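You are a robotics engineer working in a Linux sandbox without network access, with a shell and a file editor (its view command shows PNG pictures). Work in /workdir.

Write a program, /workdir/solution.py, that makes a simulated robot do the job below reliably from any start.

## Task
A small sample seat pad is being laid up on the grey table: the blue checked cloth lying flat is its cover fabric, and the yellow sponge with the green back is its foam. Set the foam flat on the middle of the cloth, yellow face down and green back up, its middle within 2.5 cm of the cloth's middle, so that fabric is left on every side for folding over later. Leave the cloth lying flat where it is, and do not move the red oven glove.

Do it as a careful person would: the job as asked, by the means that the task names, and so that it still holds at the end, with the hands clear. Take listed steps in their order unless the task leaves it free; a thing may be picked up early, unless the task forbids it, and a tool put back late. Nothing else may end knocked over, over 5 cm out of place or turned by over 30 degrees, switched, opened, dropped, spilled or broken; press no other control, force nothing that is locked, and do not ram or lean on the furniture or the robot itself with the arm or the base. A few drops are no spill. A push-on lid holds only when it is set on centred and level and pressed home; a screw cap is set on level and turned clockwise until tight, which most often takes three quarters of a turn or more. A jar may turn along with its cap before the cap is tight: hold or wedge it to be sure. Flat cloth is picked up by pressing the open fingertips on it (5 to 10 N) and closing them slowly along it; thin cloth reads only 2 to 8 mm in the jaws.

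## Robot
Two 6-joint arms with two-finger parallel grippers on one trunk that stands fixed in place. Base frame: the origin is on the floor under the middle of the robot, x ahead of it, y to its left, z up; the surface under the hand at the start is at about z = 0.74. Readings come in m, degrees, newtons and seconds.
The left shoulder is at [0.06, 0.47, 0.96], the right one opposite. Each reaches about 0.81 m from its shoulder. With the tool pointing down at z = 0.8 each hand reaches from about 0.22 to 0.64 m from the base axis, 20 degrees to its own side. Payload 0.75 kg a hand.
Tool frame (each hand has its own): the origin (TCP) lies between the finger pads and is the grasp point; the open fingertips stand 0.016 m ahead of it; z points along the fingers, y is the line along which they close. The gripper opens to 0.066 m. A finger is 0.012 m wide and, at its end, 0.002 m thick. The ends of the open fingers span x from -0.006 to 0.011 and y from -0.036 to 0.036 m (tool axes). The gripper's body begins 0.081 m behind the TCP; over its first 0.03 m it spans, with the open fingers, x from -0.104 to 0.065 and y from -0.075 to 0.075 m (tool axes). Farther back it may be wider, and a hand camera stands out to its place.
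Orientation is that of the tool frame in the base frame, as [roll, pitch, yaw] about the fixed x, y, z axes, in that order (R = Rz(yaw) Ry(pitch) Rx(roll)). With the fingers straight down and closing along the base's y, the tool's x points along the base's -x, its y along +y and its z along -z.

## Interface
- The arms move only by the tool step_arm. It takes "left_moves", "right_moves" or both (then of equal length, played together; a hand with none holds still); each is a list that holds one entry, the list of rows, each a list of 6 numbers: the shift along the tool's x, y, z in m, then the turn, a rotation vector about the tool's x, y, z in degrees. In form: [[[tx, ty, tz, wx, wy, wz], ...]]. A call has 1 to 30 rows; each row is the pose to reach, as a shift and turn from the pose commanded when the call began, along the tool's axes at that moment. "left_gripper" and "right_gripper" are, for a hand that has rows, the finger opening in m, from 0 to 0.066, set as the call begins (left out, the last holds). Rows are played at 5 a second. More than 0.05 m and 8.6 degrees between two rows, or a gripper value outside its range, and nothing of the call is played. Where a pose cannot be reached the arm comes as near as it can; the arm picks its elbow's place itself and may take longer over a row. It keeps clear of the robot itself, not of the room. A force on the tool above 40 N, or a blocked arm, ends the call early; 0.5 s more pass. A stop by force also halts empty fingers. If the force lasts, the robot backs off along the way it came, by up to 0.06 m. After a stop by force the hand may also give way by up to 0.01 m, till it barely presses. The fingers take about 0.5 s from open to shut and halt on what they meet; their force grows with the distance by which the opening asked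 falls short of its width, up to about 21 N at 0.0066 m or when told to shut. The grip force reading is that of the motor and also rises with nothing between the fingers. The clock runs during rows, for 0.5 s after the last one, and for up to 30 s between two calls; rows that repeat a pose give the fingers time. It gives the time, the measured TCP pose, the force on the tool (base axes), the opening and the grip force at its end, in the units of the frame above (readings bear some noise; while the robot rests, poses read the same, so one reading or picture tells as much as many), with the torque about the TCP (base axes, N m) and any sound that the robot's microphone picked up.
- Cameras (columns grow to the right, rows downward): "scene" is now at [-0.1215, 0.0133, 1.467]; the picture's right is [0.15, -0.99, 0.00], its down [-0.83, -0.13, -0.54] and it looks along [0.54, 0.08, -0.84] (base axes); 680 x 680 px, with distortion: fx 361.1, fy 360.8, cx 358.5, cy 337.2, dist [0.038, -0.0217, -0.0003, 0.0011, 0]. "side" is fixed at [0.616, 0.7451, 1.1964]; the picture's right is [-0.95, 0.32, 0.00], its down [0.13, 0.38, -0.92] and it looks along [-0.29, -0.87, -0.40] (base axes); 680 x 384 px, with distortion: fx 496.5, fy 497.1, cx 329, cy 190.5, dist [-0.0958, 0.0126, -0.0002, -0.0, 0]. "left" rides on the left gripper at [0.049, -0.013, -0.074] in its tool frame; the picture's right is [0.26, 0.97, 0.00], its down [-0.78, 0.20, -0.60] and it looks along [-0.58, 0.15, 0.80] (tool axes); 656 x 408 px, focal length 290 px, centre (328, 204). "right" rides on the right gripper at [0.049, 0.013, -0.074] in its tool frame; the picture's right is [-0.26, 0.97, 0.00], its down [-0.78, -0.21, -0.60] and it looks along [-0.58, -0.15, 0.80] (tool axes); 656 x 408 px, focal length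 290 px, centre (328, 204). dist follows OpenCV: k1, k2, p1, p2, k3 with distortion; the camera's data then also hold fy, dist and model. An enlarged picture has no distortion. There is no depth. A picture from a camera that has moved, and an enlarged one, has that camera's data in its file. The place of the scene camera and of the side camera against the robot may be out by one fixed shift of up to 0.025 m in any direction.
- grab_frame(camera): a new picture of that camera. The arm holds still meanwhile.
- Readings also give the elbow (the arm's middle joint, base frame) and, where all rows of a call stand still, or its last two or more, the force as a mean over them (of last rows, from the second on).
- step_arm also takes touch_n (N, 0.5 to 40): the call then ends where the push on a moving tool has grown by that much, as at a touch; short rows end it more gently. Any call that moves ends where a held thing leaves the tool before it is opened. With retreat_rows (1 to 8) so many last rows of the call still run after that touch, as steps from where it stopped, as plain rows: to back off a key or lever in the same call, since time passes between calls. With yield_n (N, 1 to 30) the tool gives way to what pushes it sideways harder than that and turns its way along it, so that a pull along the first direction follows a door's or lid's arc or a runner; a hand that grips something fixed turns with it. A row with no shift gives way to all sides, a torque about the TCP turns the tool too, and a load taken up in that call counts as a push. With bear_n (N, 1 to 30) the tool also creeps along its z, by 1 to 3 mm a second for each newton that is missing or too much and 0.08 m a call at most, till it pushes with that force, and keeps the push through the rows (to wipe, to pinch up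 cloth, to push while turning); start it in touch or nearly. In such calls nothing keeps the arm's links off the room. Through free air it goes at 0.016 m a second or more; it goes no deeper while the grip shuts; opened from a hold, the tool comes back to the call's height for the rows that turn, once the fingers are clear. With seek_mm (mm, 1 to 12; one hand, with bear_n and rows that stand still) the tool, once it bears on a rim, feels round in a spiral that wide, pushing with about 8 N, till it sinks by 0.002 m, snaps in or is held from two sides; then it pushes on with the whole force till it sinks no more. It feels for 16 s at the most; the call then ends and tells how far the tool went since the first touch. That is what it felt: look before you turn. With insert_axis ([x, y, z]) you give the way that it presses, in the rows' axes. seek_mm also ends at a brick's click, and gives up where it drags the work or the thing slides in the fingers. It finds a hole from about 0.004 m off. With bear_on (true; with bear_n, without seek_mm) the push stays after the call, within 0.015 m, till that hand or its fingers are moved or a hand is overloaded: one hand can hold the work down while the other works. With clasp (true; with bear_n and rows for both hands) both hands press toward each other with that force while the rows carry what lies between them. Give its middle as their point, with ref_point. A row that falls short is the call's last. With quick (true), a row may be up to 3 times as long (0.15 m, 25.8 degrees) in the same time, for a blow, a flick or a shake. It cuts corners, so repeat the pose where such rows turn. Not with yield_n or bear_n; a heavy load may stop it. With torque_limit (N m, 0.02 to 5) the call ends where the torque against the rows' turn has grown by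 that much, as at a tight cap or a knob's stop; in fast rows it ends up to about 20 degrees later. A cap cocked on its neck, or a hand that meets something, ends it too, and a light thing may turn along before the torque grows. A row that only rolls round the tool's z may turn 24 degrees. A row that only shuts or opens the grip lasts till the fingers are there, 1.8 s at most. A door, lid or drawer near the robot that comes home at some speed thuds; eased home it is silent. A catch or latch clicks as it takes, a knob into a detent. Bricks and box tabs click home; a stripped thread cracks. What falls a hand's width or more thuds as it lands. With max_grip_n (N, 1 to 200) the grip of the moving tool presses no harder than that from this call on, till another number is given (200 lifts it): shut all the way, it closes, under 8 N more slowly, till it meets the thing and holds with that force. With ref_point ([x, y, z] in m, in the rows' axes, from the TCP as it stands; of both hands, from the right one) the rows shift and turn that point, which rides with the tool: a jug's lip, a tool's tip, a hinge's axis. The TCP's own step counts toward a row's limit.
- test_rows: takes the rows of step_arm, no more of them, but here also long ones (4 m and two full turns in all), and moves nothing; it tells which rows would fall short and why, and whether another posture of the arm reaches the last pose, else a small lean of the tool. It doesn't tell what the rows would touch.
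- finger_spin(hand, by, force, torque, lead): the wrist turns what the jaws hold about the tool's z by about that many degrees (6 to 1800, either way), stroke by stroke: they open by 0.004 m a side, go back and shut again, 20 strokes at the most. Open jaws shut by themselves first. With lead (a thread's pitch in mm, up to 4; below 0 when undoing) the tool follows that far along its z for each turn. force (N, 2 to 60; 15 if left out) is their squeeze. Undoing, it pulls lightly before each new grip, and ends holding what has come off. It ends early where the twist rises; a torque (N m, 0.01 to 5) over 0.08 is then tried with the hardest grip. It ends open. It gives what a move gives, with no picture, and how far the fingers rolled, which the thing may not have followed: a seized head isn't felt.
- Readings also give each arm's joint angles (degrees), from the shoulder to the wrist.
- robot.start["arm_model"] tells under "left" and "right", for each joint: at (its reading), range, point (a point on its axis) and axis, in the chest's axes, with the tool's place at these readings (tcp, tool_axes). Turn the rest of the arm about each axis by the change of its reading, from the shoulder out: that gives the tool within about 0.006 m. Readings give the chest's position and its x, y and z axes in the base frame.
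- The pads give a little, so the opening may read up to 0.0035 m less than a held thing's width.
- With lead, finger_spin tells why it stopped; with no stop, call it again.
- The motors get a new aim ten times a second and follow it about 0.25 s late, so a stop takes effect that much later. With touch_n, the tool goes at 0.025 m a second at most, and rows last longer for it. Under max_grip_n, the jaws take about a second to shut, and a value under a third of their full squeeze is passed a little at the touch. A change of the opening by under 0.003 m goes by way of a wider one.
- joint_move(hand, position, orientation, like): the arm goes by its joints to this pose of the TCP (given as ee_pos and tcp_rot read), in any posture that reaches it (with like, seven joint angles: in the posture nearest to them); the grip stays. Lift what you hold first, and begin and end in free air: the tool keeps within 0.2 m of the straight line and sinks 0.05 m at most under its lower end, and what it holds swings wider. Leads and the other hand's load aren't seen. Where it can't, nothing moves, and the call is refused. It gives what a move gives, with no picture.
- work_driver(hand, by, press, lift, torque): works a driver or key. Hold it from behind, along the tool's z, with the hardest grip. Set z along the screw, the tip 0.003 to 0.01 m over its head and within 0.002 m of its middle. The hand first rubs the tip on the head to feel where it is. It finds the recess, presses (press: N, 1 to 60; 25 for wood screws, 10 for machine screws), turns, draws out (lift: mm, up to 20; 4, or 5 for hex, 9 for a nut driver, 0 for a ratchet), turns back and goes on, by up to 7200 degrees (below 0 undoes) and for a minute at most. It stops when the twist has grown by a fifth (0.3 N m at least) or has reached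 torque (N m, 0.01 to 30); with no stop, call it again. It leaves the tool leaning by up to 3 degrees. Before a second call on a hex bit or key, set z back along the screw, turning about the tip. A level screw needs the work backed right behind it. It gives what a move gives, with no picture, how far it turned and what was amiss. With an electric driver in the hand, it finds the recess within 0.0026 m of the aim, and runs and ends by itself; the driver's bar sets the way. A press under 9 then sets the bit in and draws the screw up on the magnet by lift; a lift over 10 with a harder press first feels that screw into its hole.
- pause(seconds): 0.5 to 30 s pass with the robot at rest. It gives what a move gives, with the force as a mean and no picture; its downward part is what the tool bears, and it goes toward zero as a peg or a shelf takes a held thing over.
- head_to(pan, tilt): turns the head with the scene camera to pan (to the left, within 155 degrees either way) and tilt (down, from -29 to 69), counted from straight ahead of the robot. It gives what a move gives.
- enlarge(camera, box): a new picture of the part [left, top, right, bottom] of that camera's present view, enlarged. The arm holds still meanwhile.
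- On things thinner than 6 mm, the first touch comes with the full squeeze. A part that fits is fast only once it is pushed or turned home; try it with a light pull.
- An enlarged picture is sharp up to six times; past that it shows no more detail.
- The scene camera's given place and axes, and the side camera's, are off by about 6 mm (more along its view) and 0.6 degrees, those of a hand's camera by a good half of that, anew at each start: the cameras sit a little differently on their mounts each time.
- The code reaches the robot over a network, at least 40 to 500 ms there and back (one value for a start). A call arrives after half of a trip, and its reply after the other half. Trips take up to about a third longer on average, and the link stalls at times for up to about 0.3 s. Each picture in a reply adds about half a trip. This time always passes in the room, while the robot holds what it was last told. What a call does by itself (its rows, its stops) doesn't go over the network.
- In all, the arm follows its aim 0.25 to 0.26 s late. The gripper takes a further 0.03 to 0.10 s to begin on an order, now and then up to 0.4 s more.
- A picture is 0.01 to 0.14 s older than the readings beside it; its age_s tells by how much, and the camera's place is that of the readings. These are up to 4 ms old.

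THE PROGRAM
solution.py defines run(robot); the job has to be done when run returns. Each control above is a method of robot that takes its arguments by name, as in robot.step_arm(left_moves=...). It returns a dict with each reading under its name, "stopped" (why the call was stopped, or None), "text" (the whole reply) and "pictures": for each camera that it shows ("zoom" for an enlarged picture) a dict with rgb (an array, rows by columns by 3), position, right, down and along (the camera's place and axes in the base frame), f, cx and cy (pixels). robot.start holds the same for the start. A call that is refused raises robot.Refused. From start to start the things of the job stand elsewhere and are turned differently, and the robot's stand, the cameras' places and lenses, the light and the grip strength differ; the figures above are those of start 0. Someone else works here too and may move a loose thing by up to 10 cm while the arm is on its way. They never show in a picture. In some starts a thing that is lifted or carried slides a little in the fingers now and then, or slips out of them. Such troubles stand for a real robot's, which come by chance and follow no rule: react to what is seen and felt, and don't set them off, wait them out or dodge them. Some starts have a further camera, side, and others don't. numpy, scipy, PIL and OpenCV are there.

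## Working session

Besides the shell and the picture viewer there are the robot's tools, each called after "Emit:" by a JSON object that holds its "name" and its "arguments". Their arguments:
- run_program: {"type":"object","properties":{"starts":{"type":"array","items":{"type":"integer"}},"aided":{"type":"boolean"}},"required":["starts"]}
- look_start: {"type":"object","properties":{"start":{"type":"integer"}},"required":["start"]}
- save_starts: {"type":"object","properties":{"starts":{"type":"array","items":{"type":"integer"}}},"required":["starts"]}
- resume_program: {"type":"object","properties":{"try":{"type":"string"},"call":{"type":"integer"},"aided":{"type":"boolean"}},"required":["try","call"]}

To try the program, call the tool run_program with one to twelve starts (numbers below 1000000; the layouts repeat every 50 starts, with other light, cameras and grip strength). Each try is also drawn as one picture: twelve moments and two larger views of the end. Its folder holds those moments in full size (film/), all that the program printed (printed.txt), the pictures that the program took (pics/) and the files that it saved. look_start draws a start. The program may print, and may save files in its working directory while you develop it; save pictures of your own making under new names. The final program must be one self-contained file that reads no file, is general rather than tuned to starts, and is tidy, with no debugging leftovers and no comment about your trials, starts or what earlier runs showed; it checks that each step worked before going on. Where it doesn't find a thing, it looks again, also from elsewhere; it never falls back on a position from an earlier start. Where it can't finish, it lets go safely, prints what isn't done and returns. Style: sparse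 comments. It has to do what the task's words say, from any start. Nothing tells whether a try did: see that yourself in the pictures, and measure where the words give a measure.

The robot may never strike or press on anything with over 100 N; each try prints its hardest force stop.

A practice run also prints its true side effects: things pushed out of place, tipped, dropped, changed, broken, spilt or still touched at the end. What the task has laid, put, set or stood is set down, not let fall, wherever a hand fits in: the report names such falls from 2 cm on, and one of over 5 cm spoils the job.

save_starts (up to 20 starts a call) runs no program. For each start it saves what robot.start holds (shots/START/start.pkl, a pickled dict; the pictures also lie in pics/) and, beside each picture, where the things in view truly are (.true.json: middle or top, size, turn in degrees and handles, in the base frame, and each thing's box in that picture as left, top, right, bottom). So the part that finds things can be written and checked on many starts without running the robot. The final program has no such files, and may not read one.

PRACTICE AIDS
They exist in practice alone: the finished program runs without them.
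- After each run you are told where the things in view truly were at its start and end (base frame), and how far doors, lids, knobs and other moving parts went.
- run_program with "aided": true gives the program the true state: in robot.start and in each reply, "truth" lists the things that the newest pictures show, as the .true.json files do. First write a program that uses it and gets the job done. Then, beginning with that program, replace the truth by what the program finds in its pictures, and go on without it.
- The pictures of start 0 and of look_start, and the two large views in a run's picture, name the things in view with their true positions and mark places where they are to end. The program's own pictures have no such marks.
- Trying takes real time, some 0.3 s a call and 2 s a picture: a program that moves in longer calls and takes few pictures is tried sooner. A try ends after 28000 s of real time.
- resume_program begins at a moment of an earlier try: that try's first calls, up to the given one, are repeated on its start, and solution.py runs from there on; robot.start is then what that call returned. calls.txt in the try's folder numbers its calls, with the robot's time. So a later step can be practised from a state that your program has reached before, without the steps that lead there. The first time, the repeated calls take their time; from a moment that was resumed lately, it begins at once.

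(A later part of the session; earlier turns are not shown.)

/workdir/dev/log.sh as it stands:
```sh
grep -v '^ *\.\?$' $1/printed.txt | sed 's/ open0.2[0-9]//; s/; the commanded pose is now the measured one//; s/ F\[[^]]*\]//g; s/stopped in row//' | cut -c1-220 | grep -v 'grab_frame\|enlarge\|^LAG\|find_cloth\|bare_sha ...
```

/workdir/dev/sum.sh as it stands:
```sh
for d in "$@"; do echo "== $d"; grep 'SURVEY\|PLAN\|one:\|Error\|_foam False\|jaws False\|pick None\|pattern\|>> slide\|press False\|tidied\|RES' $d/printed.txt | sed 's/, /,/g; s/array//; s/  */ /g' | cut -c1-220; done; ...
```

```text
                                                                                                                                                                                                                                                                                                                                                                                                                                                                                                                                                                                                                                                                                                                                                                                                                                                                                                                                                                                                                                                                                                                                                                                                                                                                                                                                                                                                                                                                                                                                                                                                                                                                                                                                                                                                                                                               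                                                                                                                                                                                                                                                                                                                                                                                                                                                                                                                                                                                                                                                                                                                                   .

start 212: the program ran to its end; ended at 39 s after 26 calls; force stops 0; side effects: none; picture: runs/018_start212/film.png
truly, at the start (base frame, m): sponge middle [0.305, 0.186, 0.756]; staff table top [0.48, -0.175, 0.74], turned 90.0 degrees; tea towel middle [0.421, -0.1, 0.743], its own corners [[0.587, -0.216, 0.741], [0.586, -0.211, 0.743], [0.58, -0.211, 0.744], [0.578, -0.205, 0.746]], 26% lying open; oven glove middle [0.618, 0.145, 0.754], turned 90.0 degrees
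truly, at the end (base frame, m): sponge middle [0.419, -0.098, 0.76]; staff table top [0.48, -0.175, 0.74], turned 90.0 degrees; tea towel middle [0.421, -0.1, 0.743], its own corners [[0.587, -0.216, 0.741], [0.586, -0.211, 0.743], [0.58, -0.211, 0.744], [0.578, -0.205, 0.746]], 26% lying open; oven glove middle [0.618, 0.145, 0.754], turned 90.0 degrees
                                                                                                                                                                                                                                                                                                                                                                                                                                                                                                                                                                                                                                                                                                                                                                                                                                                                                                                                                                                                                                                                                                                                                                                                                                                                                                                                                                                                                                                                                                                                                                                                                                                                                                                                                                                                                                                                                                                                                                                                                                                                                                                        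                                                                                                                                                                                                                                                                                                                                                                                                                                                                          .

start 213: the program ran to its end; ended at 28 s after 25 calls; force stops 0; side effects: none; picture: runs/018_start213/film.png
truly, at the start (base frame, m): sponge middle [0.313, 0.152, 0.756]; staff table top [0.43, -0.125, 0.74], turned 90.0 degrees; tea towel middle [0.37, -0.052, 0.743], its own corners [[0.537, -0.166, 0.741], [0.535, -0.161, 0.743], [0.529, -0.162, 0.744], [0.524, -0.162, 0.746]], 26% lying open; oven glove middle [0.602, 0.229, 0.754], turned 90.0 degrees
truly, at the end (base frame, m): sponge middle [0.368, -0.051, 0.76]; staff table top [0.43, -0.125, 0.74], turned 90.0 degrees; oven glove middle [0.602, 0.229, 0.754], turned 90.0 degrees; tea towel middle [0.37, -0.052, 0.743], its own corners [[0.537, -0.166, 0.741], [0.535, -0.161, 0.743], [0.529, -0.162, 0.744], [0.524, -0.162, 0.746]], 26% lying open
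                                                                                                                                                                                                                                                                                                                                                                                                                                                                                                                                                                                                                                                                                                                                                                                                                                                                                                                                                                                                                                                                                                                                                                                                                                                                                                                                                                                                                                                                                                                                                                                                                                                                                                                                                                                                                                                                                                                                                                                                                                                                                                                                                                                                                                                                                                                                                                                                                                                                                                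                                                                                                  .

start 215: the program ran to its end; ended at 31 s after 25 calls; force stops 0; side effects: none; picture: runs/018_start215/film.png
truly, at the start (base frame, m): sponge middle [0.305, 0.228, 0.756]; staff table top [0.43, -0.175, 0.74], turned 90.0 degrees; tea towel middle [0.37, -0.102, 0.743], its own corners [[0.537, -0.216, 0.741], [0.535, -0.211, 0.743], [0.529, -0.212, 0.744], [0.524, -0.212, 0.746]], 26% lying open; oven glove middle [0.66, 0.179, 0.754], turned 91.0 degrees
truly, at the end (base frame, m): sponge middle [0.362, -0.093, 0.76]; staff table top [0.43, -0.175, 0.74], turned 90.0 degrees; tea towel middle [0.37, -0.102, 0.743], its own corners [[0.537, -0.216, 0.741], [0.535, -0.211, 0.743], [0.529, -0.212, 0.744], [0.524, -0.212, 0.746]], 26% lying open
                                                                                                                                                                                                                                                                                                                                                                                                                                                                                                                                                                                                                                                                                                                                                                                                                                                                                                                                                                                                                                                                                                                                                                                                                                                                                                                                                                                                                                                                                                                                                        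                                                                                                                                                                                                                                                                                                                                                                                                                                                                                                                                                                                                                                                                                                                                                                                                                                                                                                                                                                                                                                          .

start 217: the program ran to its end; ended at 43 s after 26 calls; force stops 0; side effects: none; picture: runs/018_start217/film.png
truly, at the start (base frame, m): sponge middle [0.33, 0.278, 0.756]; staff table top [0.48, -0.175, 0.74], turned 90.0 degrees; tea towel middle [0.42, -0.102, 0.743], its own corners [[0.587, -0.216, 0.741], [0.585, -0.211, 0.743], [0.579, -0.212, 0.744], [0.574, -0.212, 0.746]], 26% lying open; oven glove middle [0.552, 0.179, 0.754], turned 90.0 degrees
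truly, at the end (base frame, m): sponge middle [0.429, -0.086, 0.76]; staff table top [0.48, -0.175, 0.74], turned 90.0 degrees; tea towel middle [0.42, -0.102, 0.743], its own corners [[0.587, -0.216, 0.741], [0.585, -0.211, 0.743], [0.579, -0.212, 0.744], [0.574, -0.212, 0.746]], 26% lying open; oven glove middle [0.552, 0.179, 0.754], turned 90.0 degrees
                                                                                                                                                                                                                                                                                                                                                                                                                                                                                                                                                                                                                                                                                                                                                                                                                                                                                                                                                                                                                                                                                                                                                                                                                                                                                                                                                                                                                                                                                                                                                                                                                                                                                                                                                                                                                                                                                                                                                                                                                                                                                                                      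                                                                                                                                                                                                                                                                                                                                                                                                                                                                            .

start 219: the program ran to its end; ended at 31 s after 27 calls; force stops 0; side effects: none; picture: runs/018_start219/film.png
truly, at the start (base frame, m): sponge middle [0.391, 0.152, 0.756]; staff table top [0.63, -0.275, 0.74], turned 90.0 degrees; tea towel middle [0.57, -0.202, 0.743], its own corners [[0.737, -0.316, 0.741], [0.735, -0.311, 0.743], [0.728, -0.312, 0.744], [0.724, -0.312, 0.746]], 26% lying open; oven glove middle [0.676, 0.079, 0.754], turned 90.0 degrees
truly, at the end (base frame, m): sponge middle [0.569, -0.191, 0.76]; staff table top [0.63, -0.275, 0.74], turned 90.0 degrees; tea towel middle [0.57, -0.202, 0.743], its own corners [[0.737, -0.316, 0.741], [0.735, -0.311, 0.743], [0.728, -0.312, 0.744], [0.724, -0.312, 0.746]], 26% lying open
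                                                                                                                                                                                                                                                                                                                                                                                                                                                                                                                                                                                                                                                                                                                                                                                                                                                                                                                                                                                                                                                                                                                                                                                                                                                                                                                                                                                                                                                                                                                                                                                                                                                                                                                                                                                                                                                                                                                                                                                                                                                                                                                                                                                                                                                                                                                                                                                                                                                                                                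                                                                                                  .
```

```bash
cd /workdir; sh dev/sum.sh runs/018_* | sed 's/ true False//; s/ cpu.*//'; ls runs/018_start200; grep -c . runs/018_start205/printed.txt; sh dev/log.sh runs/018_start205 | head -60
```

```text
== runs/018_start200
SURVEY cloth [ 0.3599 -0.155 ] 0.0 [165. 115.] rel [-70. 178.] bare 1.0 
PLAN plan_carry ('right',-135,0,([ 0.3599,-0.155 ]),0,44)
SURVEY cloth [ 0.359 -0.155] 0.0 [165. 115.] rel [-3. 3.7] bare 1.0 
Done: the foam lies on the middle of the cloth.
== runs/018_start201
SURVEY cloth [ 0.3763 -0.1014] 0.2 [165. 116.] rel [ 37.2 340.4] bare 1.0 
PLAN plan_carry ('left',135,15,([ 0.3763,-0.1014]),0,80)
SURVEY cloth [ 0.3761 -0.1018] -0.1 [165. 116.] rel [-3.8 2.4] bare 1.0 
Done: the foam lies on the middle of the cloth.
== runs/018_start203
SURVEY cloth [ 0.3749 -0.06 ] 0.2 [165. 114.] rel [-24. 356.6] bare 0.95 
PLAN plan_carry ('left',135,15,([ 0.3749,-0.06 ]),0,76)
SURVEY cloth [ 0.3739 -0.0604] 0.3 [165. 113.] rel [-1.3 8.8] bare 0.99 
Done: the foam lies on the middle of the cloth.
== runs/018_start204
SURVEY cloth [ 0.4207 -0.0448] 1.6 [162. 113.] rel [-34. 240.2] bare 0.93 
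PLAN plan_carry ('left',137,15,([ 0.4207,-0.0448]),0,77)
SURVEY cloth [ 0.4206 -0.0449] 1.6 [162. 113.] rel [-0.6 8.2] bare 0.99 
Done: the foam lies on the middle of the cloth.
== runs/018_start205
SURVEY cloth [ 0.4477 -0.11 ] 1.0 [162. 114.] rel [-171. 200.] bare 1.0 
PLAN plan_carry ('right',-135,0,([ 0.4477,-0.11 ]),1,53)
SURVEY cloth [ 0.4494 -0.1094] 0.7 [161. 114.] rel [-1.4 16. ] bare 1.0 
PLAN plan_carry ('right',-131,0,([ 0.4494,-0.1094]),-4,55)
SURVEY cloth [ 0.4494 -0.1094] 0.7 [161. 114.] rel [ 5. -1.9] bare 0.99 
Done: the foam lies on the middle of the cloth.
== runs/018_start209
SURVEY cloth [ 0.4169 -0.1494] 0.4 [164. 115.] rel [-99.1 308. ] bare 1.0 
PLAN plan_carry ('right',-135,30,([ 0.4169,-0.1494]),-90,116)
SURVEY cloth [ 0.4169 -0.1493] 0.6 [164. 115.] rel [4. 2.8] bare 1.0 
Done: the foam lies on the middle of the cloth.
== runs/018_start211
SURVEY cloth [ 0.3395 -0.0911] -0.1 [165. 112.] rel [-54.4 246.5] bare 0.98 
PLAN plan_carry ('left',135,15,([ 0.3395,-0.0911]),0,77)
SURVEY cloth [ 0.34 -0.0912] -0.4 [165. 112.] rel [-10.4 2.9] bare 0.99 
Done: the foam lies on the middle of the cloth.
== runs/018_start212
SURVEY cloth [ 0.4223 -0.1042] 0.2 [165. 115.] rel [-119.2 278. ] bare 1.0 
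PLAN plan_carry ('right',-135,30,([ 0.4223,-0.1042]),-90,120)
SURVEY cloth [ 0.4219 -0.1041] 0.3 [165. 115.] rel [-6.8 1.2] bare 1.0 
Done: the foam lies on the middle of the cloth.
== runs/018_start213
SURVEY cloth [ 0.3407 -0.0509] 0.9 [165. 113.] rel [-53.8 197.5] bare 0.99 
PLAN plan_carry ('left',135,0,([ 0.3407,-0.0509]),1,59)
SURVEY cloth [ 0.3406 -0.0506] 0.8 [165. 113.] rel [-3.5 -4.5] bare 0.99 
Done: the foam lies on the middle of the cloth.
== runs/018_start215
SURVEY cloth [ 0.3665 -0.102 ] 0.1 [165. 114.] rel [-57. 322.4] bare 0.99 
PLAN plan_carry ('left',134,15,([ 0.3665,-0.102 ]),1,79)
SURVEY cloth [ 0.3662 -0.1018] -0.1 [165. 114.] rel [-5.3 8.3] bare 1.0 
Done: the foam lies on the middle of the cloth.
== runs/018_start217
SURVEY cloth [ 0.4009 -0.1018] 0.6 [158. 112.] rel [-84.5 363.6] bare 0.87 
PLAN plan_carry ('left',-135,30,([ 0.4009,-0.1018]),-89,132)
SURVEY cloth [ 0.4003 -0.1019] 0.7 [157. 111.] rel [ 2.6 11. ] bare 0.98 
Done: the foam lies on the middle of the cloth.
== runs/018_start219
SURVEY cloth [ 0.5425 -0.1929] 0.5 [161. 113.] rel [-172.4 344. ] bare 0.99 
PLAN plan_carry ('right',-133,30,([ 0.5425,-0.1929]),-1,86)
SURVEY cloth [ 0.5422 -0.1929] 0.5 [162. 113.] rel [-6. 7.] bare 0.98 
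Done: the foam lies on the middle of the cloth.
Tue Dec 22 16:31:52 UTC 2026
c002_scene.pkl
c003_scene.pkl
c006_right.pkl
c008_right.pkl
c010_right.pkl
c013_right.pkl
c015_right.pkl
c017_right.pkl
c019_right.pkl
c024_scene.pkl
c025_scene.pkl
calls.txt
film
film.png
pics
printed.txt
solution.py
121
  #1 t3.0 l n12 p[0.3291,0.3787,0.9805] r[-179.9,0.5,110.3] w0.0659 g0.0 r n12 p[0.3283,-0.3785,0.9807] r[179.7,0.8,-110.0] w0.0661 g0.0 
SURVEY cloth [ 0.4477 -0.11  ] 1.0 [162. 114.] rel [-171.  200.] bare 1.0 true False 
>> carry (Job Scene)
  #4 test_rows every row is in reach 
PLAN plan_carry ('right', -135, 0, array([ 0.4477, -0.11  ]), 1, 53) cpu 0.0
>> pick (Job Grip <[0.2767 0.09  ] yaw90.5 top0.7720> list)
  #5 t8.1 r n13 p[0.2633,0.053,0.8547] r[-178.7,-1.0,-134.5] w0.0661 g0.1 
     move err mm [  2.4  -5.6 -11.3]
  = camera_shift [ 0.0021 -0.0014 -0.0004]
  = fit_foam (<[0.2974 0.103 ] yaw89.5 top0.7694> rv[0.5 0.2 0. ])
  #7 t9.9 r n2 p[0.28,0.0745,0.863] r[-179.8,-0.1,-135.5] w0.0661 g0.2 
     move err mm [-1.1  2.6 -0.4]
  #8 t11.6 r n5 p[0.2795,0.068,0.8042] r[-179.7,0.0,-135.7] w0.0661 g0.1 
     move err mm [ 1.3 -1.1  0.8]
  = fit_foam (<[0.2966 0.102 ] yaw89.6 top0.7690> rv[0.2 0.4 0. ])
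  #10 t13.8 r n6 p[0.281,0.0716,0.7624] r[-179.7,-0.2,-135.2] w0.0661 g0.0 
     move err mm [ 0.6  0.7 -0.6]
  = sees_foam_in_jaws True
  #12 t15.7 r n3 p[0.2813,0.0738,0.7622] r[-179.8,0.4,-135.0] w0.0226 g5.7  2 (right hand): the held thing left the tool
  #13 t16.6 r n3 p[0.2812,0.0742,0.7619] r[180.0,0.5,-135.1] w0.0225 g5.3  2 (right hand): the held thing left the tool
  = sees_foam_in_jaws True
  = holds_foam True
  = pick <[0.2966 0.102 ] yaw89.6 top0.7690>
  #15 t17.7 r n5 p[0.2811,0.0749,0.7632] r[179.9,0.6,-135.1] w0.0223 g5.4  1 (right hand): the held thing left the tool
     move err mm [  0.7   4.  -37.8]
  = sees_foam_in_jaws True
  = holds_foam True
  #17 t20.1 r n5 p[0.2804,0.0706,0.7967] r[-179.4,-0.1,-135.6] w0.0198 g5.6 
     move err mm [ 0.  -0.3 -4.3]
  = sees_foam_in_jaws True
  = holds_foam True
  #19 t24.1 r n15 p[0.4479,-0.1282,0.7971] r[179.1,-0.5,-134.5] w0.0197 g8.2 
     move err mm [-3.8  1.  -3.9]
  = sees_foam_in_jaws True
  = holds_foam True
  #21 t26.6 r n5 p[0.4529,-0.1295,0.7712] r[-179.3,0.2,-134.8] w0.0213 g3.6 
     move err mm [ 1.2 -0.3  2.2]
  = sees_foam_in_jaws True
  = holds_foam True
  #23 t28.7 r n3 p[0.4522,-0.1302,0.7706] r[-179.3,-0.1,-134.8] w0.0658 g0.0 
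  #24 t30.4 r n5 p[0.4453,-0.1367,0.819] r[-179.7,0.2,-135.2] w0.0658 g0.1 
     move err mm [ 0.1  0.6 -1.6]
  = carry None
  #25 t31.6 r n3 p[0.446,-0.136,0.8615] r[-179.7,0.4,-135.2] w0.0658 g0.0 
     move err mm [0.7 0.7 1.5]
  #26 t34.1 r n9 p[0.3305,-0.3792,0.9838] r[-179.2,0.6,-109.9] w0.0658 g0.1 
SURVEY cloth [ 0.4494 -0.1094] 0.7 [161. 114.] rel [-1.4 16. ] bare 1.0 true False 
>> carry (Job Scene)
  #29 test_rows every row is in reach 
PLAN plan_carry ('right', -131, 0, array([ 0.4494, -0.1094]), -4, 55) cpu 0.0
>> pick (Job Grip <[ 0.448  -0.0934] yaw94.2 top0.7780> list)
  #30 t38.4 r n9 p[0.4319,-0.1303,0.868] r[-179.8,-0.8,-130.7] w0.0658 g0.0 
     move err mm [-2.5 -4.6 -4. ]
  = fit_foam (<[ 0.4754 -0.0853] yaw94.4 top0.7720> rv[ 0.1 -0.2  0. ])
  #32 t40.1 r n3 p[0.4621,-0.1158,0.8648] r[-179.8,0.1,-130.8] w0.0658 g0.0 
     move err mm [ 0.3  1.8 -1.2]
  #33 t41.7 r n5 p[0.4585,-0.1199,0.8063] r[180.0,-0.4,-130.8] w0.0658 g0.0 
     move err mm [-0.7  0.8  0.3]
  = fit_foam (<[ 0.4735 -0.0862] yaw94.4 top0.7731> rv[-0.3  0.4  0. ])
  #35 t43.8 r n5 p[0.46,-0.1198,0.7655] r[-179.8,-0.4,-130.1] w0.0658 g0.1 
```

Emit:
{"name": "run_program", "arguments": {"starts": [220,221,222,223,224,226,227,229,230,231,233,234]}}

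```text
start 220: the program ran to its end; ended at 39 s after 25 calls; force stops 0; side effects: none; picture: runs/019_start220/film.png
truly, at the start (base frame, m): sponge middle [0.358, 0.178, 0.756]; staff table top [0.43, -0.175, 0.74], turned 90.0 degrees; tea towel middle [0.37, -0.102, 0.743], its own corners [[0.537, -0.216, 0.741], [0.535, -0.211, 0.743], [0.529, -0.212, 0.744], [0.524, -0.212, 0.746]], 26% lying open; oven glove middle [0.568, 0.237, 0.754], turned 90.0 degrees
truly, at the end (base frame, m): sponge middle [0.371, -0.09, 0.76]; staff table top [0.43, -0.175, 0.74], turned 90.0 degrees; tea towel middle [0.37, -0.102, 0.743], its own corners [[0.537, -0.216, 0.741], [0.535, -0.211, 0.743], [0.529, -0.212, 0.744], [0.524, -0.212, 0.746]], 26% lying open; oven glove middle [0.568, 0.237, 0.754], turned 90.0 degrees
                                                                                                                                                                                                                                                                                                                                                                                                                                                                                                                                                                                                                                                                                                                                                                                                                                                                                                                                                                                                                                                                                                                                                                                                                                                                                                                                                                                                                                                                                                                                                                                       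                                                                                                                                                                                                                                                                                                                                                                                                                                                                                                                                                                                                                                                                                                                                                                                                                                                                                                                                                                                                           .

start 221: the program ran to its end; ended at 33 s after 25 calls; force stops 0; side effects: none; picture: runs/019_start221/film.png
truly, at the start (base frame, m): sponge middle [0.352, 0.139, 0.756]; staff table top [0.43, -0.125, 0.74], turned 90.0 degrees; tea towel middle [0.372, -0.051, 0.746], its own corners [[0.539, -0.161, 0.741], [0.537, -0.157, 0.744], [0.531, -0.159, 0.746], [0.526, -0.158, 0.748]], 25% lying open; oven glove middle [0.568, 0.038, 0.754], turned 90.0 degrees
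truly, at the end (base frame, m): sponge middle [0.379, -0.049, 0.76]; staff table top [0.43, -0.125, 0.74], turned 90.0 degrees; tea towel middle [0.372, -0.052, 0.746], its own corners [[0.539, -0.161, 0.741], [0.537, -0.157, 0.744], [0.531, -0.159, 0.746], [0.526, -0.159, 0.748]], 25% lying open
                                                                                                                                                                                                                                                                                                                                                                                                                                                                                                                                                                                                                                                                                                                                                                                                                                                                                                                                                                                                                                                                                                                                                                                                                                                                                                                                                                                                                                                                                                                                                                                                                                                                                                                                                                                                                                                                                                                                                                                                                                                                                                                                                                                   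                                                                                                                                                                                                                                                                                                                                                                                                               .

start 222: the program ran to its end; ended at 37 s after 26 calls; force stops 0; side effects: none; picture: runs/019_start222/film.png
truly, at the start (base frame, m): sponge middle [0.308, 0.126, 0.756]; staff table top [0.53, -0.275, 0.74], turned 90.0 degrees; tea towel middle [0.47, -0.202, 0.743], its own corners [[0.637, -0.316, 0.741], [0.635, -0.311, 0.743], [0.628, -0.312, 0.744], [0.624, -0.312, 0.746]], 26% lying open; oven glove middle [0.509, 0.079, 0.754], turned 90.0 degrees
truly, at the end (base frame, m): sponge middle [0.47, -0.191, 0.76]; staff table top [0.53, -0.275, 0.74], turned 90.0 degrees; tea towel middle [0.47, -0.202, 0.743], its own corners [[0.637, -0.316, 0.741], [0.635, -0.311, 0.743], [0.628, -0.312, 0.744], [0.624, -0.312, 0.746]], 26% lying open; oven glove middle [0.509, 0.079, 0.754], turned 90.0 degrees
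                                                                                                                                                                                                                                                                                                                                                                                                                                                                                                                                                                                                                                                                                                                                                                                                                                                                                                                                                                                                                                                                                                                                                                                                                                                                                                                                                                                                                                                                                                                                                                                                                                                                                                                                                                                                                                                                                                                                                                                                                                                                                                                                                                                                                                                                                                                                                                                                                                                                                                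                                                                                                  .

start 223: the program ran to its end; ended at 36 s after 25 calls; force stops 0; side effects: none; picture: runs/019_start223/film.png
truly, at the start (base frame, m): sponge middle [0.333, 0.046, 0.756]; staff table top [0.58, -0.225, 0.74], turned 90.0 degrees; tea towel middle [0.52, -0.152, 0.743], its own corners [[0.687, -0.266, 0.741], [0.685, -0.261, 0.743], [0.678, -0.262, 0.744], [0.674, -0.262, 0.746]], 26% lying open; oven glove middle [0.597, 0.129, 0.754], turned 90.0 degrees
truly, at the end (base frame, m): sponge middle [0.522, -0.143, 0.76]; staff table top [0.58, -0.225, 0.74], turned 90.0 degrees; tea towel middle [0.52, -0.152, 0.743], its own corners [[0.687, -0.266, 0.741], [0.685, -0.261, 0.743], [0.678, -0.262, 0.744], [0.674, -0.262, 0.746]], 26% lying open; oven glove middle [0.597, 0.129, 0.754], turned 90.0 degrees
                                                                                                                                                                                                                                                                                                                                                                                                                                                                                                                                                                                                                                                                                                                                                                                                                                                                                                                                                                                                                                                                                                                                                                                                                                                                                                                                                                                                                                                                                         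                                                                                                                                                                                                                                                                                                                                                                                                                                                                                                                                                                                                                                                                                                                                                                                                                                                                                                                                                                                                                                                                                                         .

start 224: the program ran to its end; ended at 31 s after 26 calls; force stops 0; side effects: none; picture: runs/019_start224/film.png
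truly, at the start (base frame, m): sponge middle [0.308, 0.104, 0.756]; staff table top [0.53, -0.175, 0.74], turned 90.0 degrees; tea towel middle [0.47, -0.102, 0.743], its own corners [[0.637, -0.216, 0.741], [0.635, -0.211, 0.743], [0.628, -0.212, 0.744], [0.624, -0.212, 0.746]], 26% lying open; oven glove middle [0.668, 0.089, 0.754], turned 90.0 degrees
truly, at the end (base frame, m): sponge middle [0.477, -0.095, 0.76]; staff table top [0.53, -0.175, 0.74], turned 90.0 degrees; tea towel middle [0.47, -0.102, 0.743], its own corners [[0.637, -0.216, 0.741], [0.635, -0.211, 0.743], [0.628, -0.212, 0.744], [0.624, -0.212, 0.746]], 26% lying open
                                                                                                                                                                                                                                                                                                                                                                                                                                                                                                                                                                                                                                                                                                                                                                                                                                                                                                                                                                                                                                                                                                                                                                                                                                                                                                                                                                                                                                                                                                                                                                                                                                                                                                                                                                                                        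                                                                                                                                                                                                                                                                                                                                                                                                                                                                                                                                                                                                                                                                                                                                                                                          .

start 226: the program ran to its end; ended at 55 s after 49 calls; force stops 0; side effects: none; picture: runs/019_start226/film.png
truly, at the start (base frame, m): sponge middle [0.297, 0.068, 0.756]; staff table top [0.43, -0.225, 0.74], turned 90.0 degrees; tea towel middle [0.372, -0.151, 0.746], its own corners [[0.539, -0.261, 0.741], [0.537, -0.256, 0.744], [0.531, -0.258, 0.747], [0.526, -0.258, 0.748]], 25% lying open; oven glove middle [0.568, -0.059, 0.754], turned 90.0 degrees
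truly, at the end (base frame, m): sponge middle [0.371, -0.136, 0.76]; staff table top [0.43, -0.225, 0.74], turned 90.0 degrees; tea towel middle [0.372, -0.151, 0.746], its own corners [[0.539, -0.261, 0.741], [0.537, -0.256, 0.744], [0.531, -0.258, 0.747], [0.526, -0.258, 0.748]], 25% lying open
                                                                                                                                                                                                                                                                                                                                                                                                                                                                                                                                                                                                                                                                                                                                                                                                                                                                                                                                                                                                                                                                                                                                                                                                                                                                                                                                                                                                                                                                                                                                                                                                                                                                                                                                                                                                                                                                                                                                                                                                                                                                                                                                                                                   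                                                                                                                                                                                                                                                                                                                                                                                                               .

start 227: the program ran to its end; ended at 36 s after 26 calls; force stops 0; side effects: none; picture: runs/019_start227/film.png
truly, at the start (base frame, m): sponge middle [0.378, 0.07, 0.756]; staff table top [0.63, -0.175, 0.74], turned 90.0 degrees; tea towel middle [0.57, -0.102, 0.743], its own corners [[0.737, -0.216, 0.741], [0.735, -0.211, 0.743], [0.728, -0.212, 0.744], [0.724, -0.212, 0.746]], 26% lying open; oven glove middle [0.661, 0.179, 0.754], turned 90.0 degrees
truly, at the end (base frame, m): sponge middle [0.574, -0.102, 0.76]; staff table top [0.63, -0.175, 0.74], turned 90.0 degrees; tea towel middle [0.57, -0.102, 0.743], its own corners [[0.737, -0.216, 0.741], [0.735, -0.211, 0.743], [0.728, -0.212, 0.744], [0.724, -0.212, 0.746]], 26% lying open
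                                                                                                                                                                                                                                                                                                                                                                                                                                                                                                                                                                                                                                                                                                                                                                                                                                                                                                                                                                                                                                                                                                                                                                                                                                                                                                                                                                                                                                                                                                                                                                                                                                                                                                                                                                                                                                                                                                                                                                                                                                                                                                                                                                                                                                                                                                                                                                                                                                                                                                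                                                                                                  .

start 229: the program ran to its end; ended at 41 s after 27 calls; force stops 0; side effects: none; picture: runs/019_start229/film.png
truly, at the start (base frame, m): sponge middle [0.395, 0.254, 0.756]; staff table top [0.43, -0.225, 0.74], turned 90.0 degrees; tea towel middle [0.37, -0.152, 0.743], its own corners [[0.537, -0.266, 0.741], [0.535, -0.261, 0.743], [0.529, -0.262, 0.744], [0.524, -0.262, 0.746]], 26% lying open; oven glove middle [0.66, 0.129, 0.754], turned 90.0 degrees
truly, at the end (base frame, m): sponge middle [0.363, -0.136, 0.76]; staff table top [0.43, -0.225, 0.74], turned 90.0 degrees; tea towel middle [0.37, -0.152, 0.743], its own corners [[0.537, -0.266, 0.741], [0.535, -0.261, 0.743], [0.529, -0.262, 0.744], [0.524, -0.262, 0.746]], 26% lying open
                                                                                                                                                                                                                                                                                                                                                                                                                                                                                                                                                                                                                                                                                                                                                                                                                                                                                                                                                                                                                                                                                                                                                                                                                                                                                                                                                                                                                                                                                                                                                        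                                                                                                                                                                                                                                                                                                                                                                                                                                                                                                                                                                                                                                                                                                                                                                                                                                                                                                                                                                                                                                          .

start 230: the program ran to its end; ended at 30 s after 25 calls; force stops 0; side effects: none; picture: runs/019_start230/film.png
truly, at the start (base frame, m): sponge middle [0.329, 0.264, 0.756]; staff table top [0.43, -0.175, 0.74], turned 90.0 degrees; tea towel middle [0.37, -0.102, 0.743], its own corners [[0.537, -0.216, 0.741], [0.535, -0.211, 0.743], [0.528, -0.212, 0.744], [0.524, -0.212, 0.746]], 26% lying open; oven glove middle [0.647, 0.179, 0.754], turned 90.0 degrees
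truly, at the end (base frame, m): sponge middle [0.374, -0.088, 0.76]; staff table top [0.43, -0.175, 0.74], turned 90.0 degrees; tea towel middle [0.37, -0.102, 0.743], its own corners [[0.537, -0.216, 0.741], [0.535, -0.211, 0.743], [0.528, -0.212, 0.744], [0.524, -0.212, 0.746]], 26% lying open
                                                                                                                                                                                                                                                                                                                                                                                                                                                                                                                                                                                                                                                                                                                                                                                                                                                                                                                                                                                                                                                                                                                                                                                                                                                                                                                                                                                                                                                                                                                                                                                                                                                                                                                                                                                                                                                                                                                                                                                                                                                                                                                                                                                    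                                                                                                                                                                                                                                                                                                                                                                                                              .

start 231: the program ran to its end; ended at 40 s after 25 calls; force stops 0; side effects: none; picture: runs/019_start231/film.png
truly, at the start (base frame, m): sponge middle [0.347, 0.043, 0.756]; staff table top [0.58, -0.225, 0.74], turned 90.0 degrees; tea towel middle [0.52, -0.152, 0.743], its own corners [[0.687, -0.266, 0.741], [0.685, -0.261, 0.743], [0.678, -0.262, 0.744], [0.674, -0.262, 0.746]], 26% lying open; oven glove middle [0.566, 0.129, 0.754], turned 90.0 degrees
truly, at the end (base frame, m): sponge middle [0.515, -0.139, 0.76]; staff table top [0.58, -0.225, 0.74], turned 90.0 degrees; tea towel middle [0.52, -0.152, 0.743], its own corners [[0.687, -0.266, 0.741], [0.685, -0.261, 0.743], [0.678, -0.262, 0.744], [0.674, -0.262, 0.746]], 26% lying open; oven glove middle [0.566, 0.129, 0.754], turned 90.0 degrees
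                                                                                                                                                                                                                                                                                                                                                                                                                                                                                                                                                                                                                                                                                                                                                                                                                                                                                                                                                                                                                                                                                                                                                                                                                                                                                                                                                                                                                                                                                                                                                                                                                                                                                                                                                                                                                                                                                                                                                                                                                                                                                                                                                                                                                                                                                                                                                                                                                                                                                                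                                                                                                  .

start 233: the program ran to its end; ended at 56 s after 45 calls; force stops 0; side effects: none; picture: runs/019_start233/film.png
truly, at the start (base frame, m): sponge middle [0.288, 0.111, 0.756]; staff table top [0.48, -0.175, 0.74], turned 90.0 degrees; tea towel middle [0.42, -0.102, 0.743], its own corners [[0.587, -0.216, 0.741], [0.585, -0.211, 0.743], [0.578, -0.212, 0.744], [0.574, -0.212, 0.746]], 26% lying open; oven glove middle [0.549, 0.179, 0.754], turned 90.0 degrees
truly, at the end (base frame, m): sponge middle [0.429, -0.091, 0.76]; staff table top [0.48, -0.175, 0.74], turned 90.0 degrees; tea towel middle [0.42, -0.102, 0.743], its own corners [[0.587, -0.216, 0.741], [0.585, -0.211, 0.743], [0.578, -0.212, 0.744], [0.574, -0.212, 0.746]], 26% lying open; oven glove middle [0.549, 0.179, 0.754], turned 90.0 degrees
                                                                                                                                                                                                                                                                                                                                                                                                                                                                                                                                                                                                                                                                                                                                                                                                                                                                                                                                                                                                                                                                                                                                                                                                                                                                                                                                                                                                                                                                                         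                                                                                                                                                                                                                                                                                                                                                                                                                                                                                                                                                                                                                                                                                                                                                                                                                                                                                                                                                                                                                                                                                                         .

start 234: the program ran to its end; ended at 36 s after 25 calls; force stops 0; side effects: none; picture: runs/019_start234/film.png
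truly, at the start (base frame, m): sponge middle [0.402, 0.154, 0.756]; staff table top [0.43, -0.175, 0.74], turned 90.0 degrees; tea towel middle [0.37, -0.102, 0.743], its own corners [[0.537, -0.216, 0.741], [0.535, -0.211, 0.743], [0.528, -0.212, 0.744], [0.524, -0.212, 0.746]], 26% lying open; oven glove middle [0.568, 0.092, 0.754], turned 90.0 degrees
truly, at the end (base frame, m): sponge middle [0.382, -0.095, 0.76]; staff table top [0.43, -0.175, 0.74], turned 90.0 degrees; tea towel middle [0.37, -0.102, 0.743], its own corners [[0.537, -0.216, 0.741], [0.535, -0.211, 0.743], [0.528, -0.212, 0.744], [0.524, -0.212, 0.746]], 26% lying open
                                                                                                                                                                                                                                                                                                                                                                                                                                                                                                                                                                                                                                                                                                                                                                                                                                                                                                                                                                                                                                                                                                                                                                                                                                                                                                                                                                                                                                                                                                                                                                                                                                                                                                                                                                                                        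                                                                                                                                                                                                                                                                                                                                                                                                                                                                                                                                                                                                                                                                                                                                                                                          .
```

```bash
cd /workdir; sh dev/sum.sh runs/019_* | sed 's/ true False//; s/ cpu.*//'
```

```text
== runs/019_start220
SURVEY cloth [ 0.3295 -0.099 ] 0.1 [165. 113.] rel [ -8.5 269.6] bare 1.0 
PLAN plan_carry ('left',134,15,([ 0.3295,-0.099 ]),1,77)
SURVEY cloth [ 0.3286 -0.099 ] 0.1 [165. 113.] rel [1.5 7. ] bare 0.99 
Done: the foam lies on the middle of the cloth.
== runs/019_start221
SURVEY cloth [ 0.3713 -0.0533] 1.0 [165. 115.] rel [-29.9 184.9] bare 1.0 
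PLAN plan_carry ('left',136,0,([ 0.3713,-0.0533]),0,60)
SURVEY cloth [ 0.3702 -0.0531] 0.7 [165. 114.] rel [-1.6 0.5] bare 1.0 
Done: the foam lies on the middle of the cloth.
== runs/019_start222
SURVEY cloth [ 0.4448 -0.1944] 0.8 [162. 114.] rel [-159.9 316.5] bare 1.0 
PLAN plan_carry ('right',-135,15,([ 0.4448,-0.1944]),1,63)
SURVEY cloth [ 0.4443 -0.1946] 0.8 [161. 114.] rel [-5.1 11.3] bare 1.0 
Done: the foam lies on the middle of the cloth.
== runs/019_start223
SURVEY cloth [ 0.5084 -0.1504] 0.7 [163. 114.] rel [-185.1 190.3] bare 1.0 
PLAN plan_carry ('right',-135,0,([ 0.5084,-0.1504]),1,56)
SURVEY cloth [ 0.5083 -0.1505] 0.8 [163. 114.] rel [-2.4 4.8] bare 1.0 
Done: the foam lies on the middle of the cloth.
== runs/019_start224
SURVEY cloth [ 0.4777 -0.1033] 0.6 [163. 114.] rel [-162.6 198.5] bare 1.0 
PLAN plan_carry ('right',-135,15,([ 0.4777,-0.1033]),1,71)
SURVEY cloth [ 0.4776 -0.1033] 0.6 [164. 114.] rel [1.8 5.8] bare 1.0 
Done: the foam lies on the middle of the cloth.
== runs/019_start226
SURVEY cloth [ 0.3658 -0.1472] 1.0 [165. 112.] rel [-75.4 211.8] bare 0.98 
PLAN plan_carry ('right',-134,0,([ 0.3658,-0.1472]),0,45)
SURVEY cloth [ 0.3653 -0.1472] 1.0 [165. 112.] rel [-67.4 209.9] bare 0.95 
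PLAN plan_carry ('right',-130,0,([ 0.3653,-0.1472]),-4,47)
SURVEY cloth [ 0.3656 -0.1469] 0.8 [165. 111.] rel [-1.2 10.5] bare 0.88 
Done: the foam lies on the middle of the cloth.
== runs/019_start227
SURVEY cloth [ 0.5663 -0.0952] 0.7 [165. 116.] rel [-193.1 169.3] bare 1.0 
PLAN plan_carry ('right',-135,15,([ 0.5663,-0.0952]),0,78)
SURVEY cloth [ 0.566 -0.0952] 0.6 [165. 116.] rel [ 1. -2.9] bare 1.0 
Done: the foam lies on the middle of the cloth.
== runs/019_start229
SURVEY cloth [ 0.3278 -0.1331] 0.9 [165. 112.] rel [ 31. 391.1] bare 0.88 
PLAN plan_carry ('left',135,15,([ 0.3278,-0.1331]),1,80)
SURVEY cloth [ 0.3274 -0.1329] 0.8 [165. 112.] rel [-0.4 10.6] bare 0.89 
Done: the foam lies on the middle of the cloth.
== runs/019_start230
SURVEY cloth [ 0.3623 -0.101 ] 0.1 [165. 115.] rel [-36.9 359.7] bare 1.0 
PLAN plan_carry ('left',135,15,([ 0.3623,-0.101 ]),0,79)
SURVEY cloth [ 0.362 -0.1009] 0.3 [165. 115.] rel [ 2.1 10.3] bare 1.0 
Done: the foam lies on the middle of the cloth.
== runs/019_start231
SURVEY cloth [ 0.4986 -0.1428] 0.8 [160. 113.] rel [-167.8 185. ] bare 0.99 
PLAN plan_carry ('right',-135,0,([ 0.4986,-0.1428]),1,55)
SURVEY cloth [ 0.4986 -0.1428] 0.7 [160. 113.] rel [-9.6 8.1] bare 0.97 
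Done: the foam lies on the middle of the cloth.
== runs/019_start233
SURVEY cloth [ 0.413 -0.0969] 0.8 [160. 112.] rel [-130.2 200. ] bare 0.99 
PLAN plan_carry ('right',-135,15,([ 0.413 ,-0.0969]),1,67)
SURVEY cloth [ 0.4129 -0.0971] 0.7 [160. 112.] rel [-8.2 14.1] bare 0.94 
PLAN plan_carry ('right',-131,0,([ 0.4129,-0.0971]),-3,53)
SURVEY cloth [ 0.4129 -0.0971] 0.7 [160. 112.] rel [3.8 5.3] bare 0.94 
Done: the foam lies on the middle of the cloth.
== runs/019_start234
SURVEY cloth [ 0.3777 -0.0946] 0.6 [165. 115.] rel [ 30.6 250.5] bare 1.0 
PLAN plan_carry ('left',135,15,([ 0.3777,-0.0946]),0,79)
SURVEY cloth [ 0.3775 -0.0949] 0.6 [165. 115.] rel [8.2 5.2] bare 1.0 
Done: the foam lies on the middle of the cloth.
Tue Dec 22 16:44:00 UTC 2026
```

```bash
cd /workdir; sh dev/log.sh runs/019_start226 | head -44; cat dev/ovl.py; cat dev/mont.py 2>/dev/null || cat mont.py; ls runs/019_start226/*.pkl
```

```text
  #1 t3.0 l n12 p[0.3302,0.3794,0.9806] r[-179.7,0.8,110.0] w0.066 g0.1 r n12 p[0.3295,-0.38,0.9818] r[179.9,0.3,-110.2] w0.0659 g0.1 
SURVEY cloth [ 0.3658 -0.1472] 1.0 [165. 112.] rel [-75.4 211.8] bare 0.98 true False 
>> carry (Job Scene)
  #4 test_rows every row is in reach 
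PLAN plan_carry ('right', -134, 0, array([ 0.3658, -0.1472]), 0, 45) cpu 0.0
>> pick (Job Grip <[0.2904 0.0647] yaw90.7 top0.7720> list)
  #5 t7.4 r n12 p[0.2754,0.0284,0.8555] r[-178.5,-1.0,-134.0] w0.0659 g0.1 
     move err mm [  0.6  -4.8 -10.5]
  = camera_shift [-0.0008  0.0003  0.0027]
  = fit_foam (<[0.2952 0.0755] yaw93.3 top0.7708> rv[0.4 1.3 0. ])
  #7 t9.4 r n5 p[0.2779,0.0426,0.8052] r[-179.7,0.6,-131.8] w0.0659 g0.1 
     move err mm [-0.4  2.2  0.4]
  = fit_foam (<[0.2949 0.0721] yaw93.9 top0.7702> rv[-0.6  1.5  0. ])
  #9 t11.5 r n6 p[0.2817,0.0406,0.7643] r[-179.5,1.0,-131.1] w0.0659 g0.0 
     move err mm [0.7 0.8 0.1]
  = sees_foam_in_jaws True
  #11 t13.1 r n3 p[0.2824,0.0403,0.7625] r[-179.3,1.0,-131.0] w0.0329 g2.7  2 (right hand): the held thing left the tool
  #12 t14.8 r n3 p[0.2821,0.0399,0.7622] r[-179.2,1.0,-130.9] w0.0203 g5.9 
  = sees_foam_in_jaws True
  = holds_foam True
  = pick <[0.2949 0.0721] yaw93.9 top0.7702>
  #14 t16.8 r n5 p[0.2808,0.0381,0.7955] r[-179.1,0.3,-131.1] w0.0285 g8.0  5 (right hand): the held thing left the tool
     move err mm [-0.2 -1.7 -6.7]
  = sees_foam_in_jaws True
  = holds_foam True
  #16 t18.0 r n2 p[0.28,0.0383,0.7963] r[-179.1,0.1,-131.0] w0.0222 g5.2  2 (right hand): the held thing left the tool
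     move err mm [-1.  -1.5 -5.9]
  = sees_foam_in_jaws True
  = holds_foam True
  #18 t19.2 r n2 p[0.2806,0.0379,0.7947] r[-179.1,0.2,-131.2] w0.0205 g6.7  2 (right hand): the held thing left the tool
     move err mm [-0.4 -1.9 -7.5]
  = sees_foam_in_jaws True
  = holds_foam True
  #20 t20.1 r n5 p[0.2808,0.0382,0.7947] r[-179.1,0.4,-131.2] w0.0206 g6.4  2 (right hand): the held thing left the tool
     move err mm [ 0.2  0.3 24.5]
  #21 t22.3 r n5 p[0.2805,0.0379,0.768] r[-179.2,0.4,-131.1] w0.0121 g12.0  5 (right hand): the held thing left the tool
     move err mm [-0.3 -0.3 -2.2]
  #22 t23.6 r n3 p[0.2805,0.037,0.7679] r[-179.0,0.2,-131.1] w0.0658 g0.0 
  #23 t25.2 r n5 p[0.2733,0.0279,0.8132] r[-179.0,-0.2,-131.0] w0.0658 g0.1 
     move err mm [-0.6 -1.6 -4.8]
  = carry None
  #24 t26.4 r n3 p[0.2725,0.0281,0.8595] r[-178.9,-0.4,-131.0] w0.0658 g0.2 
     move err mm [-0.8  0.2 -0.5]
  #25 t29.5 r n12 p[0.3281,-0.3796,0.9816] r[-179.7,2.2,-110.2] w0.0658 g0.1 
import pickle,sys
exec(open('dev/p1_see.py').read())
outs=[]
for i,f in enumerate(sys.argv[1:]):
    d=pickle.load(open(f,'rb'));v=View(list(d['pictures'].values())[0]);c,fo=find_cloth(v),find_foam(v)
    im=v.rgb[:,:,::-1].copy()
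    im[rim(v.green)]=(255,0,255);im[rim(v.yellow)]=(0,0,255)
    for s,zs in ((c,(0,)),(fo,(0,FOAM_THICK))):
        for z in zs if s else ():
            cv2.polylines(im,[v.pixels(at_height(s.world(np.array([[1,1],[1,-1],[-1,-1],[-1,1]])*s.half),s.top-z)).round().astype(np.int32)],True,(0,255,0),1)
    cv2.imwrite(f'dev/o{i}.png',im)
import sys,glob,cv2,numpy as np,os
W=int(os.environ.get('W',500));C=int(os.environ.get('C',4));H=int(os.environ.get('H',W*0.75))
fs=sys.argv[1:];ims=[]
for f in fs:
    im=cv2.imread(f);k=min(W/im.shape[1],H/im.shape[0]);im=cv2.resize(im,None,fx=k,fy=k,interpolation=cv2.INTER_AREA)
    o=np.zeros((H,W,3),'uint8');o[:im.shape[0],:im.shape[1]]=im[:H,:W]
    cv2.putText(o,(f.split('/')[1].split('_')[-1]+' ' if f.startswith('runs') else '')+os.path.basename(f)[:-4],(5,18),0,.55,(0,255,255),2);ims.append(o)
while len(ims)%C:ims.append(ims[0]*0)
cv2.imwrite('/workdir/dev/m.jpg',np.vstack([np.hstack(ims[i:i+C]) for i in range(0,len(ims),C)]))
runs/019_start226/c002_scene.pkl
runs/019_start226/c003_scene.pkl
runs/019_start226/c006_right.pkl
runs/019_start226/c008_right.pkl
runs/019_start226/c010_right.pkl
runs/019_start226/c013_right.pkl
runs/019_start226/c015_right.pkl
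runs/019_start226/c017_right.pkl
runs/019_start226/c019_right.pkl
runs/019_start226/c026_scene.pkl
runs/019_start226/c027_scene.pkl
runs/019_start226/c030_right.pkl
runs/019_start226/c032_right.pkl
runs/019_start226/c034_right.pkl
runs/019_start226/c037_right.pkl
runs/019_start226/c039_right.pkl
runs/019_start226/c041_right.pkl
runs/019_start226/c043_right.pkl
runs/019_start226/c048_scene.pkl
runs/019_start226/c049_scene.pkl
```

```bash
cd /workdir; sed -i 's/c,fo=find_cloth(v),find_foam(v)/c,fo=(find_cloth(v),find_foam(v)[0]) if "scene" in f else (None,None)/' dev/ovl.py; R=runs/019_start226; python3 dev/ovl.py $R/c010_right.pkl $R/c013_right.pkl $R/c015_right.pkl $R/c019_right.pkl $R/c049_scene.pkl runs/019_start229/c003_scene.pkl; M=$(ls mont.py dev/mont.py 2>/dev/null | head -1); echo $M; W=640 H=440 C=3 python3 $M dev/o[0-5].png
```

```text
dev/mont.py
```

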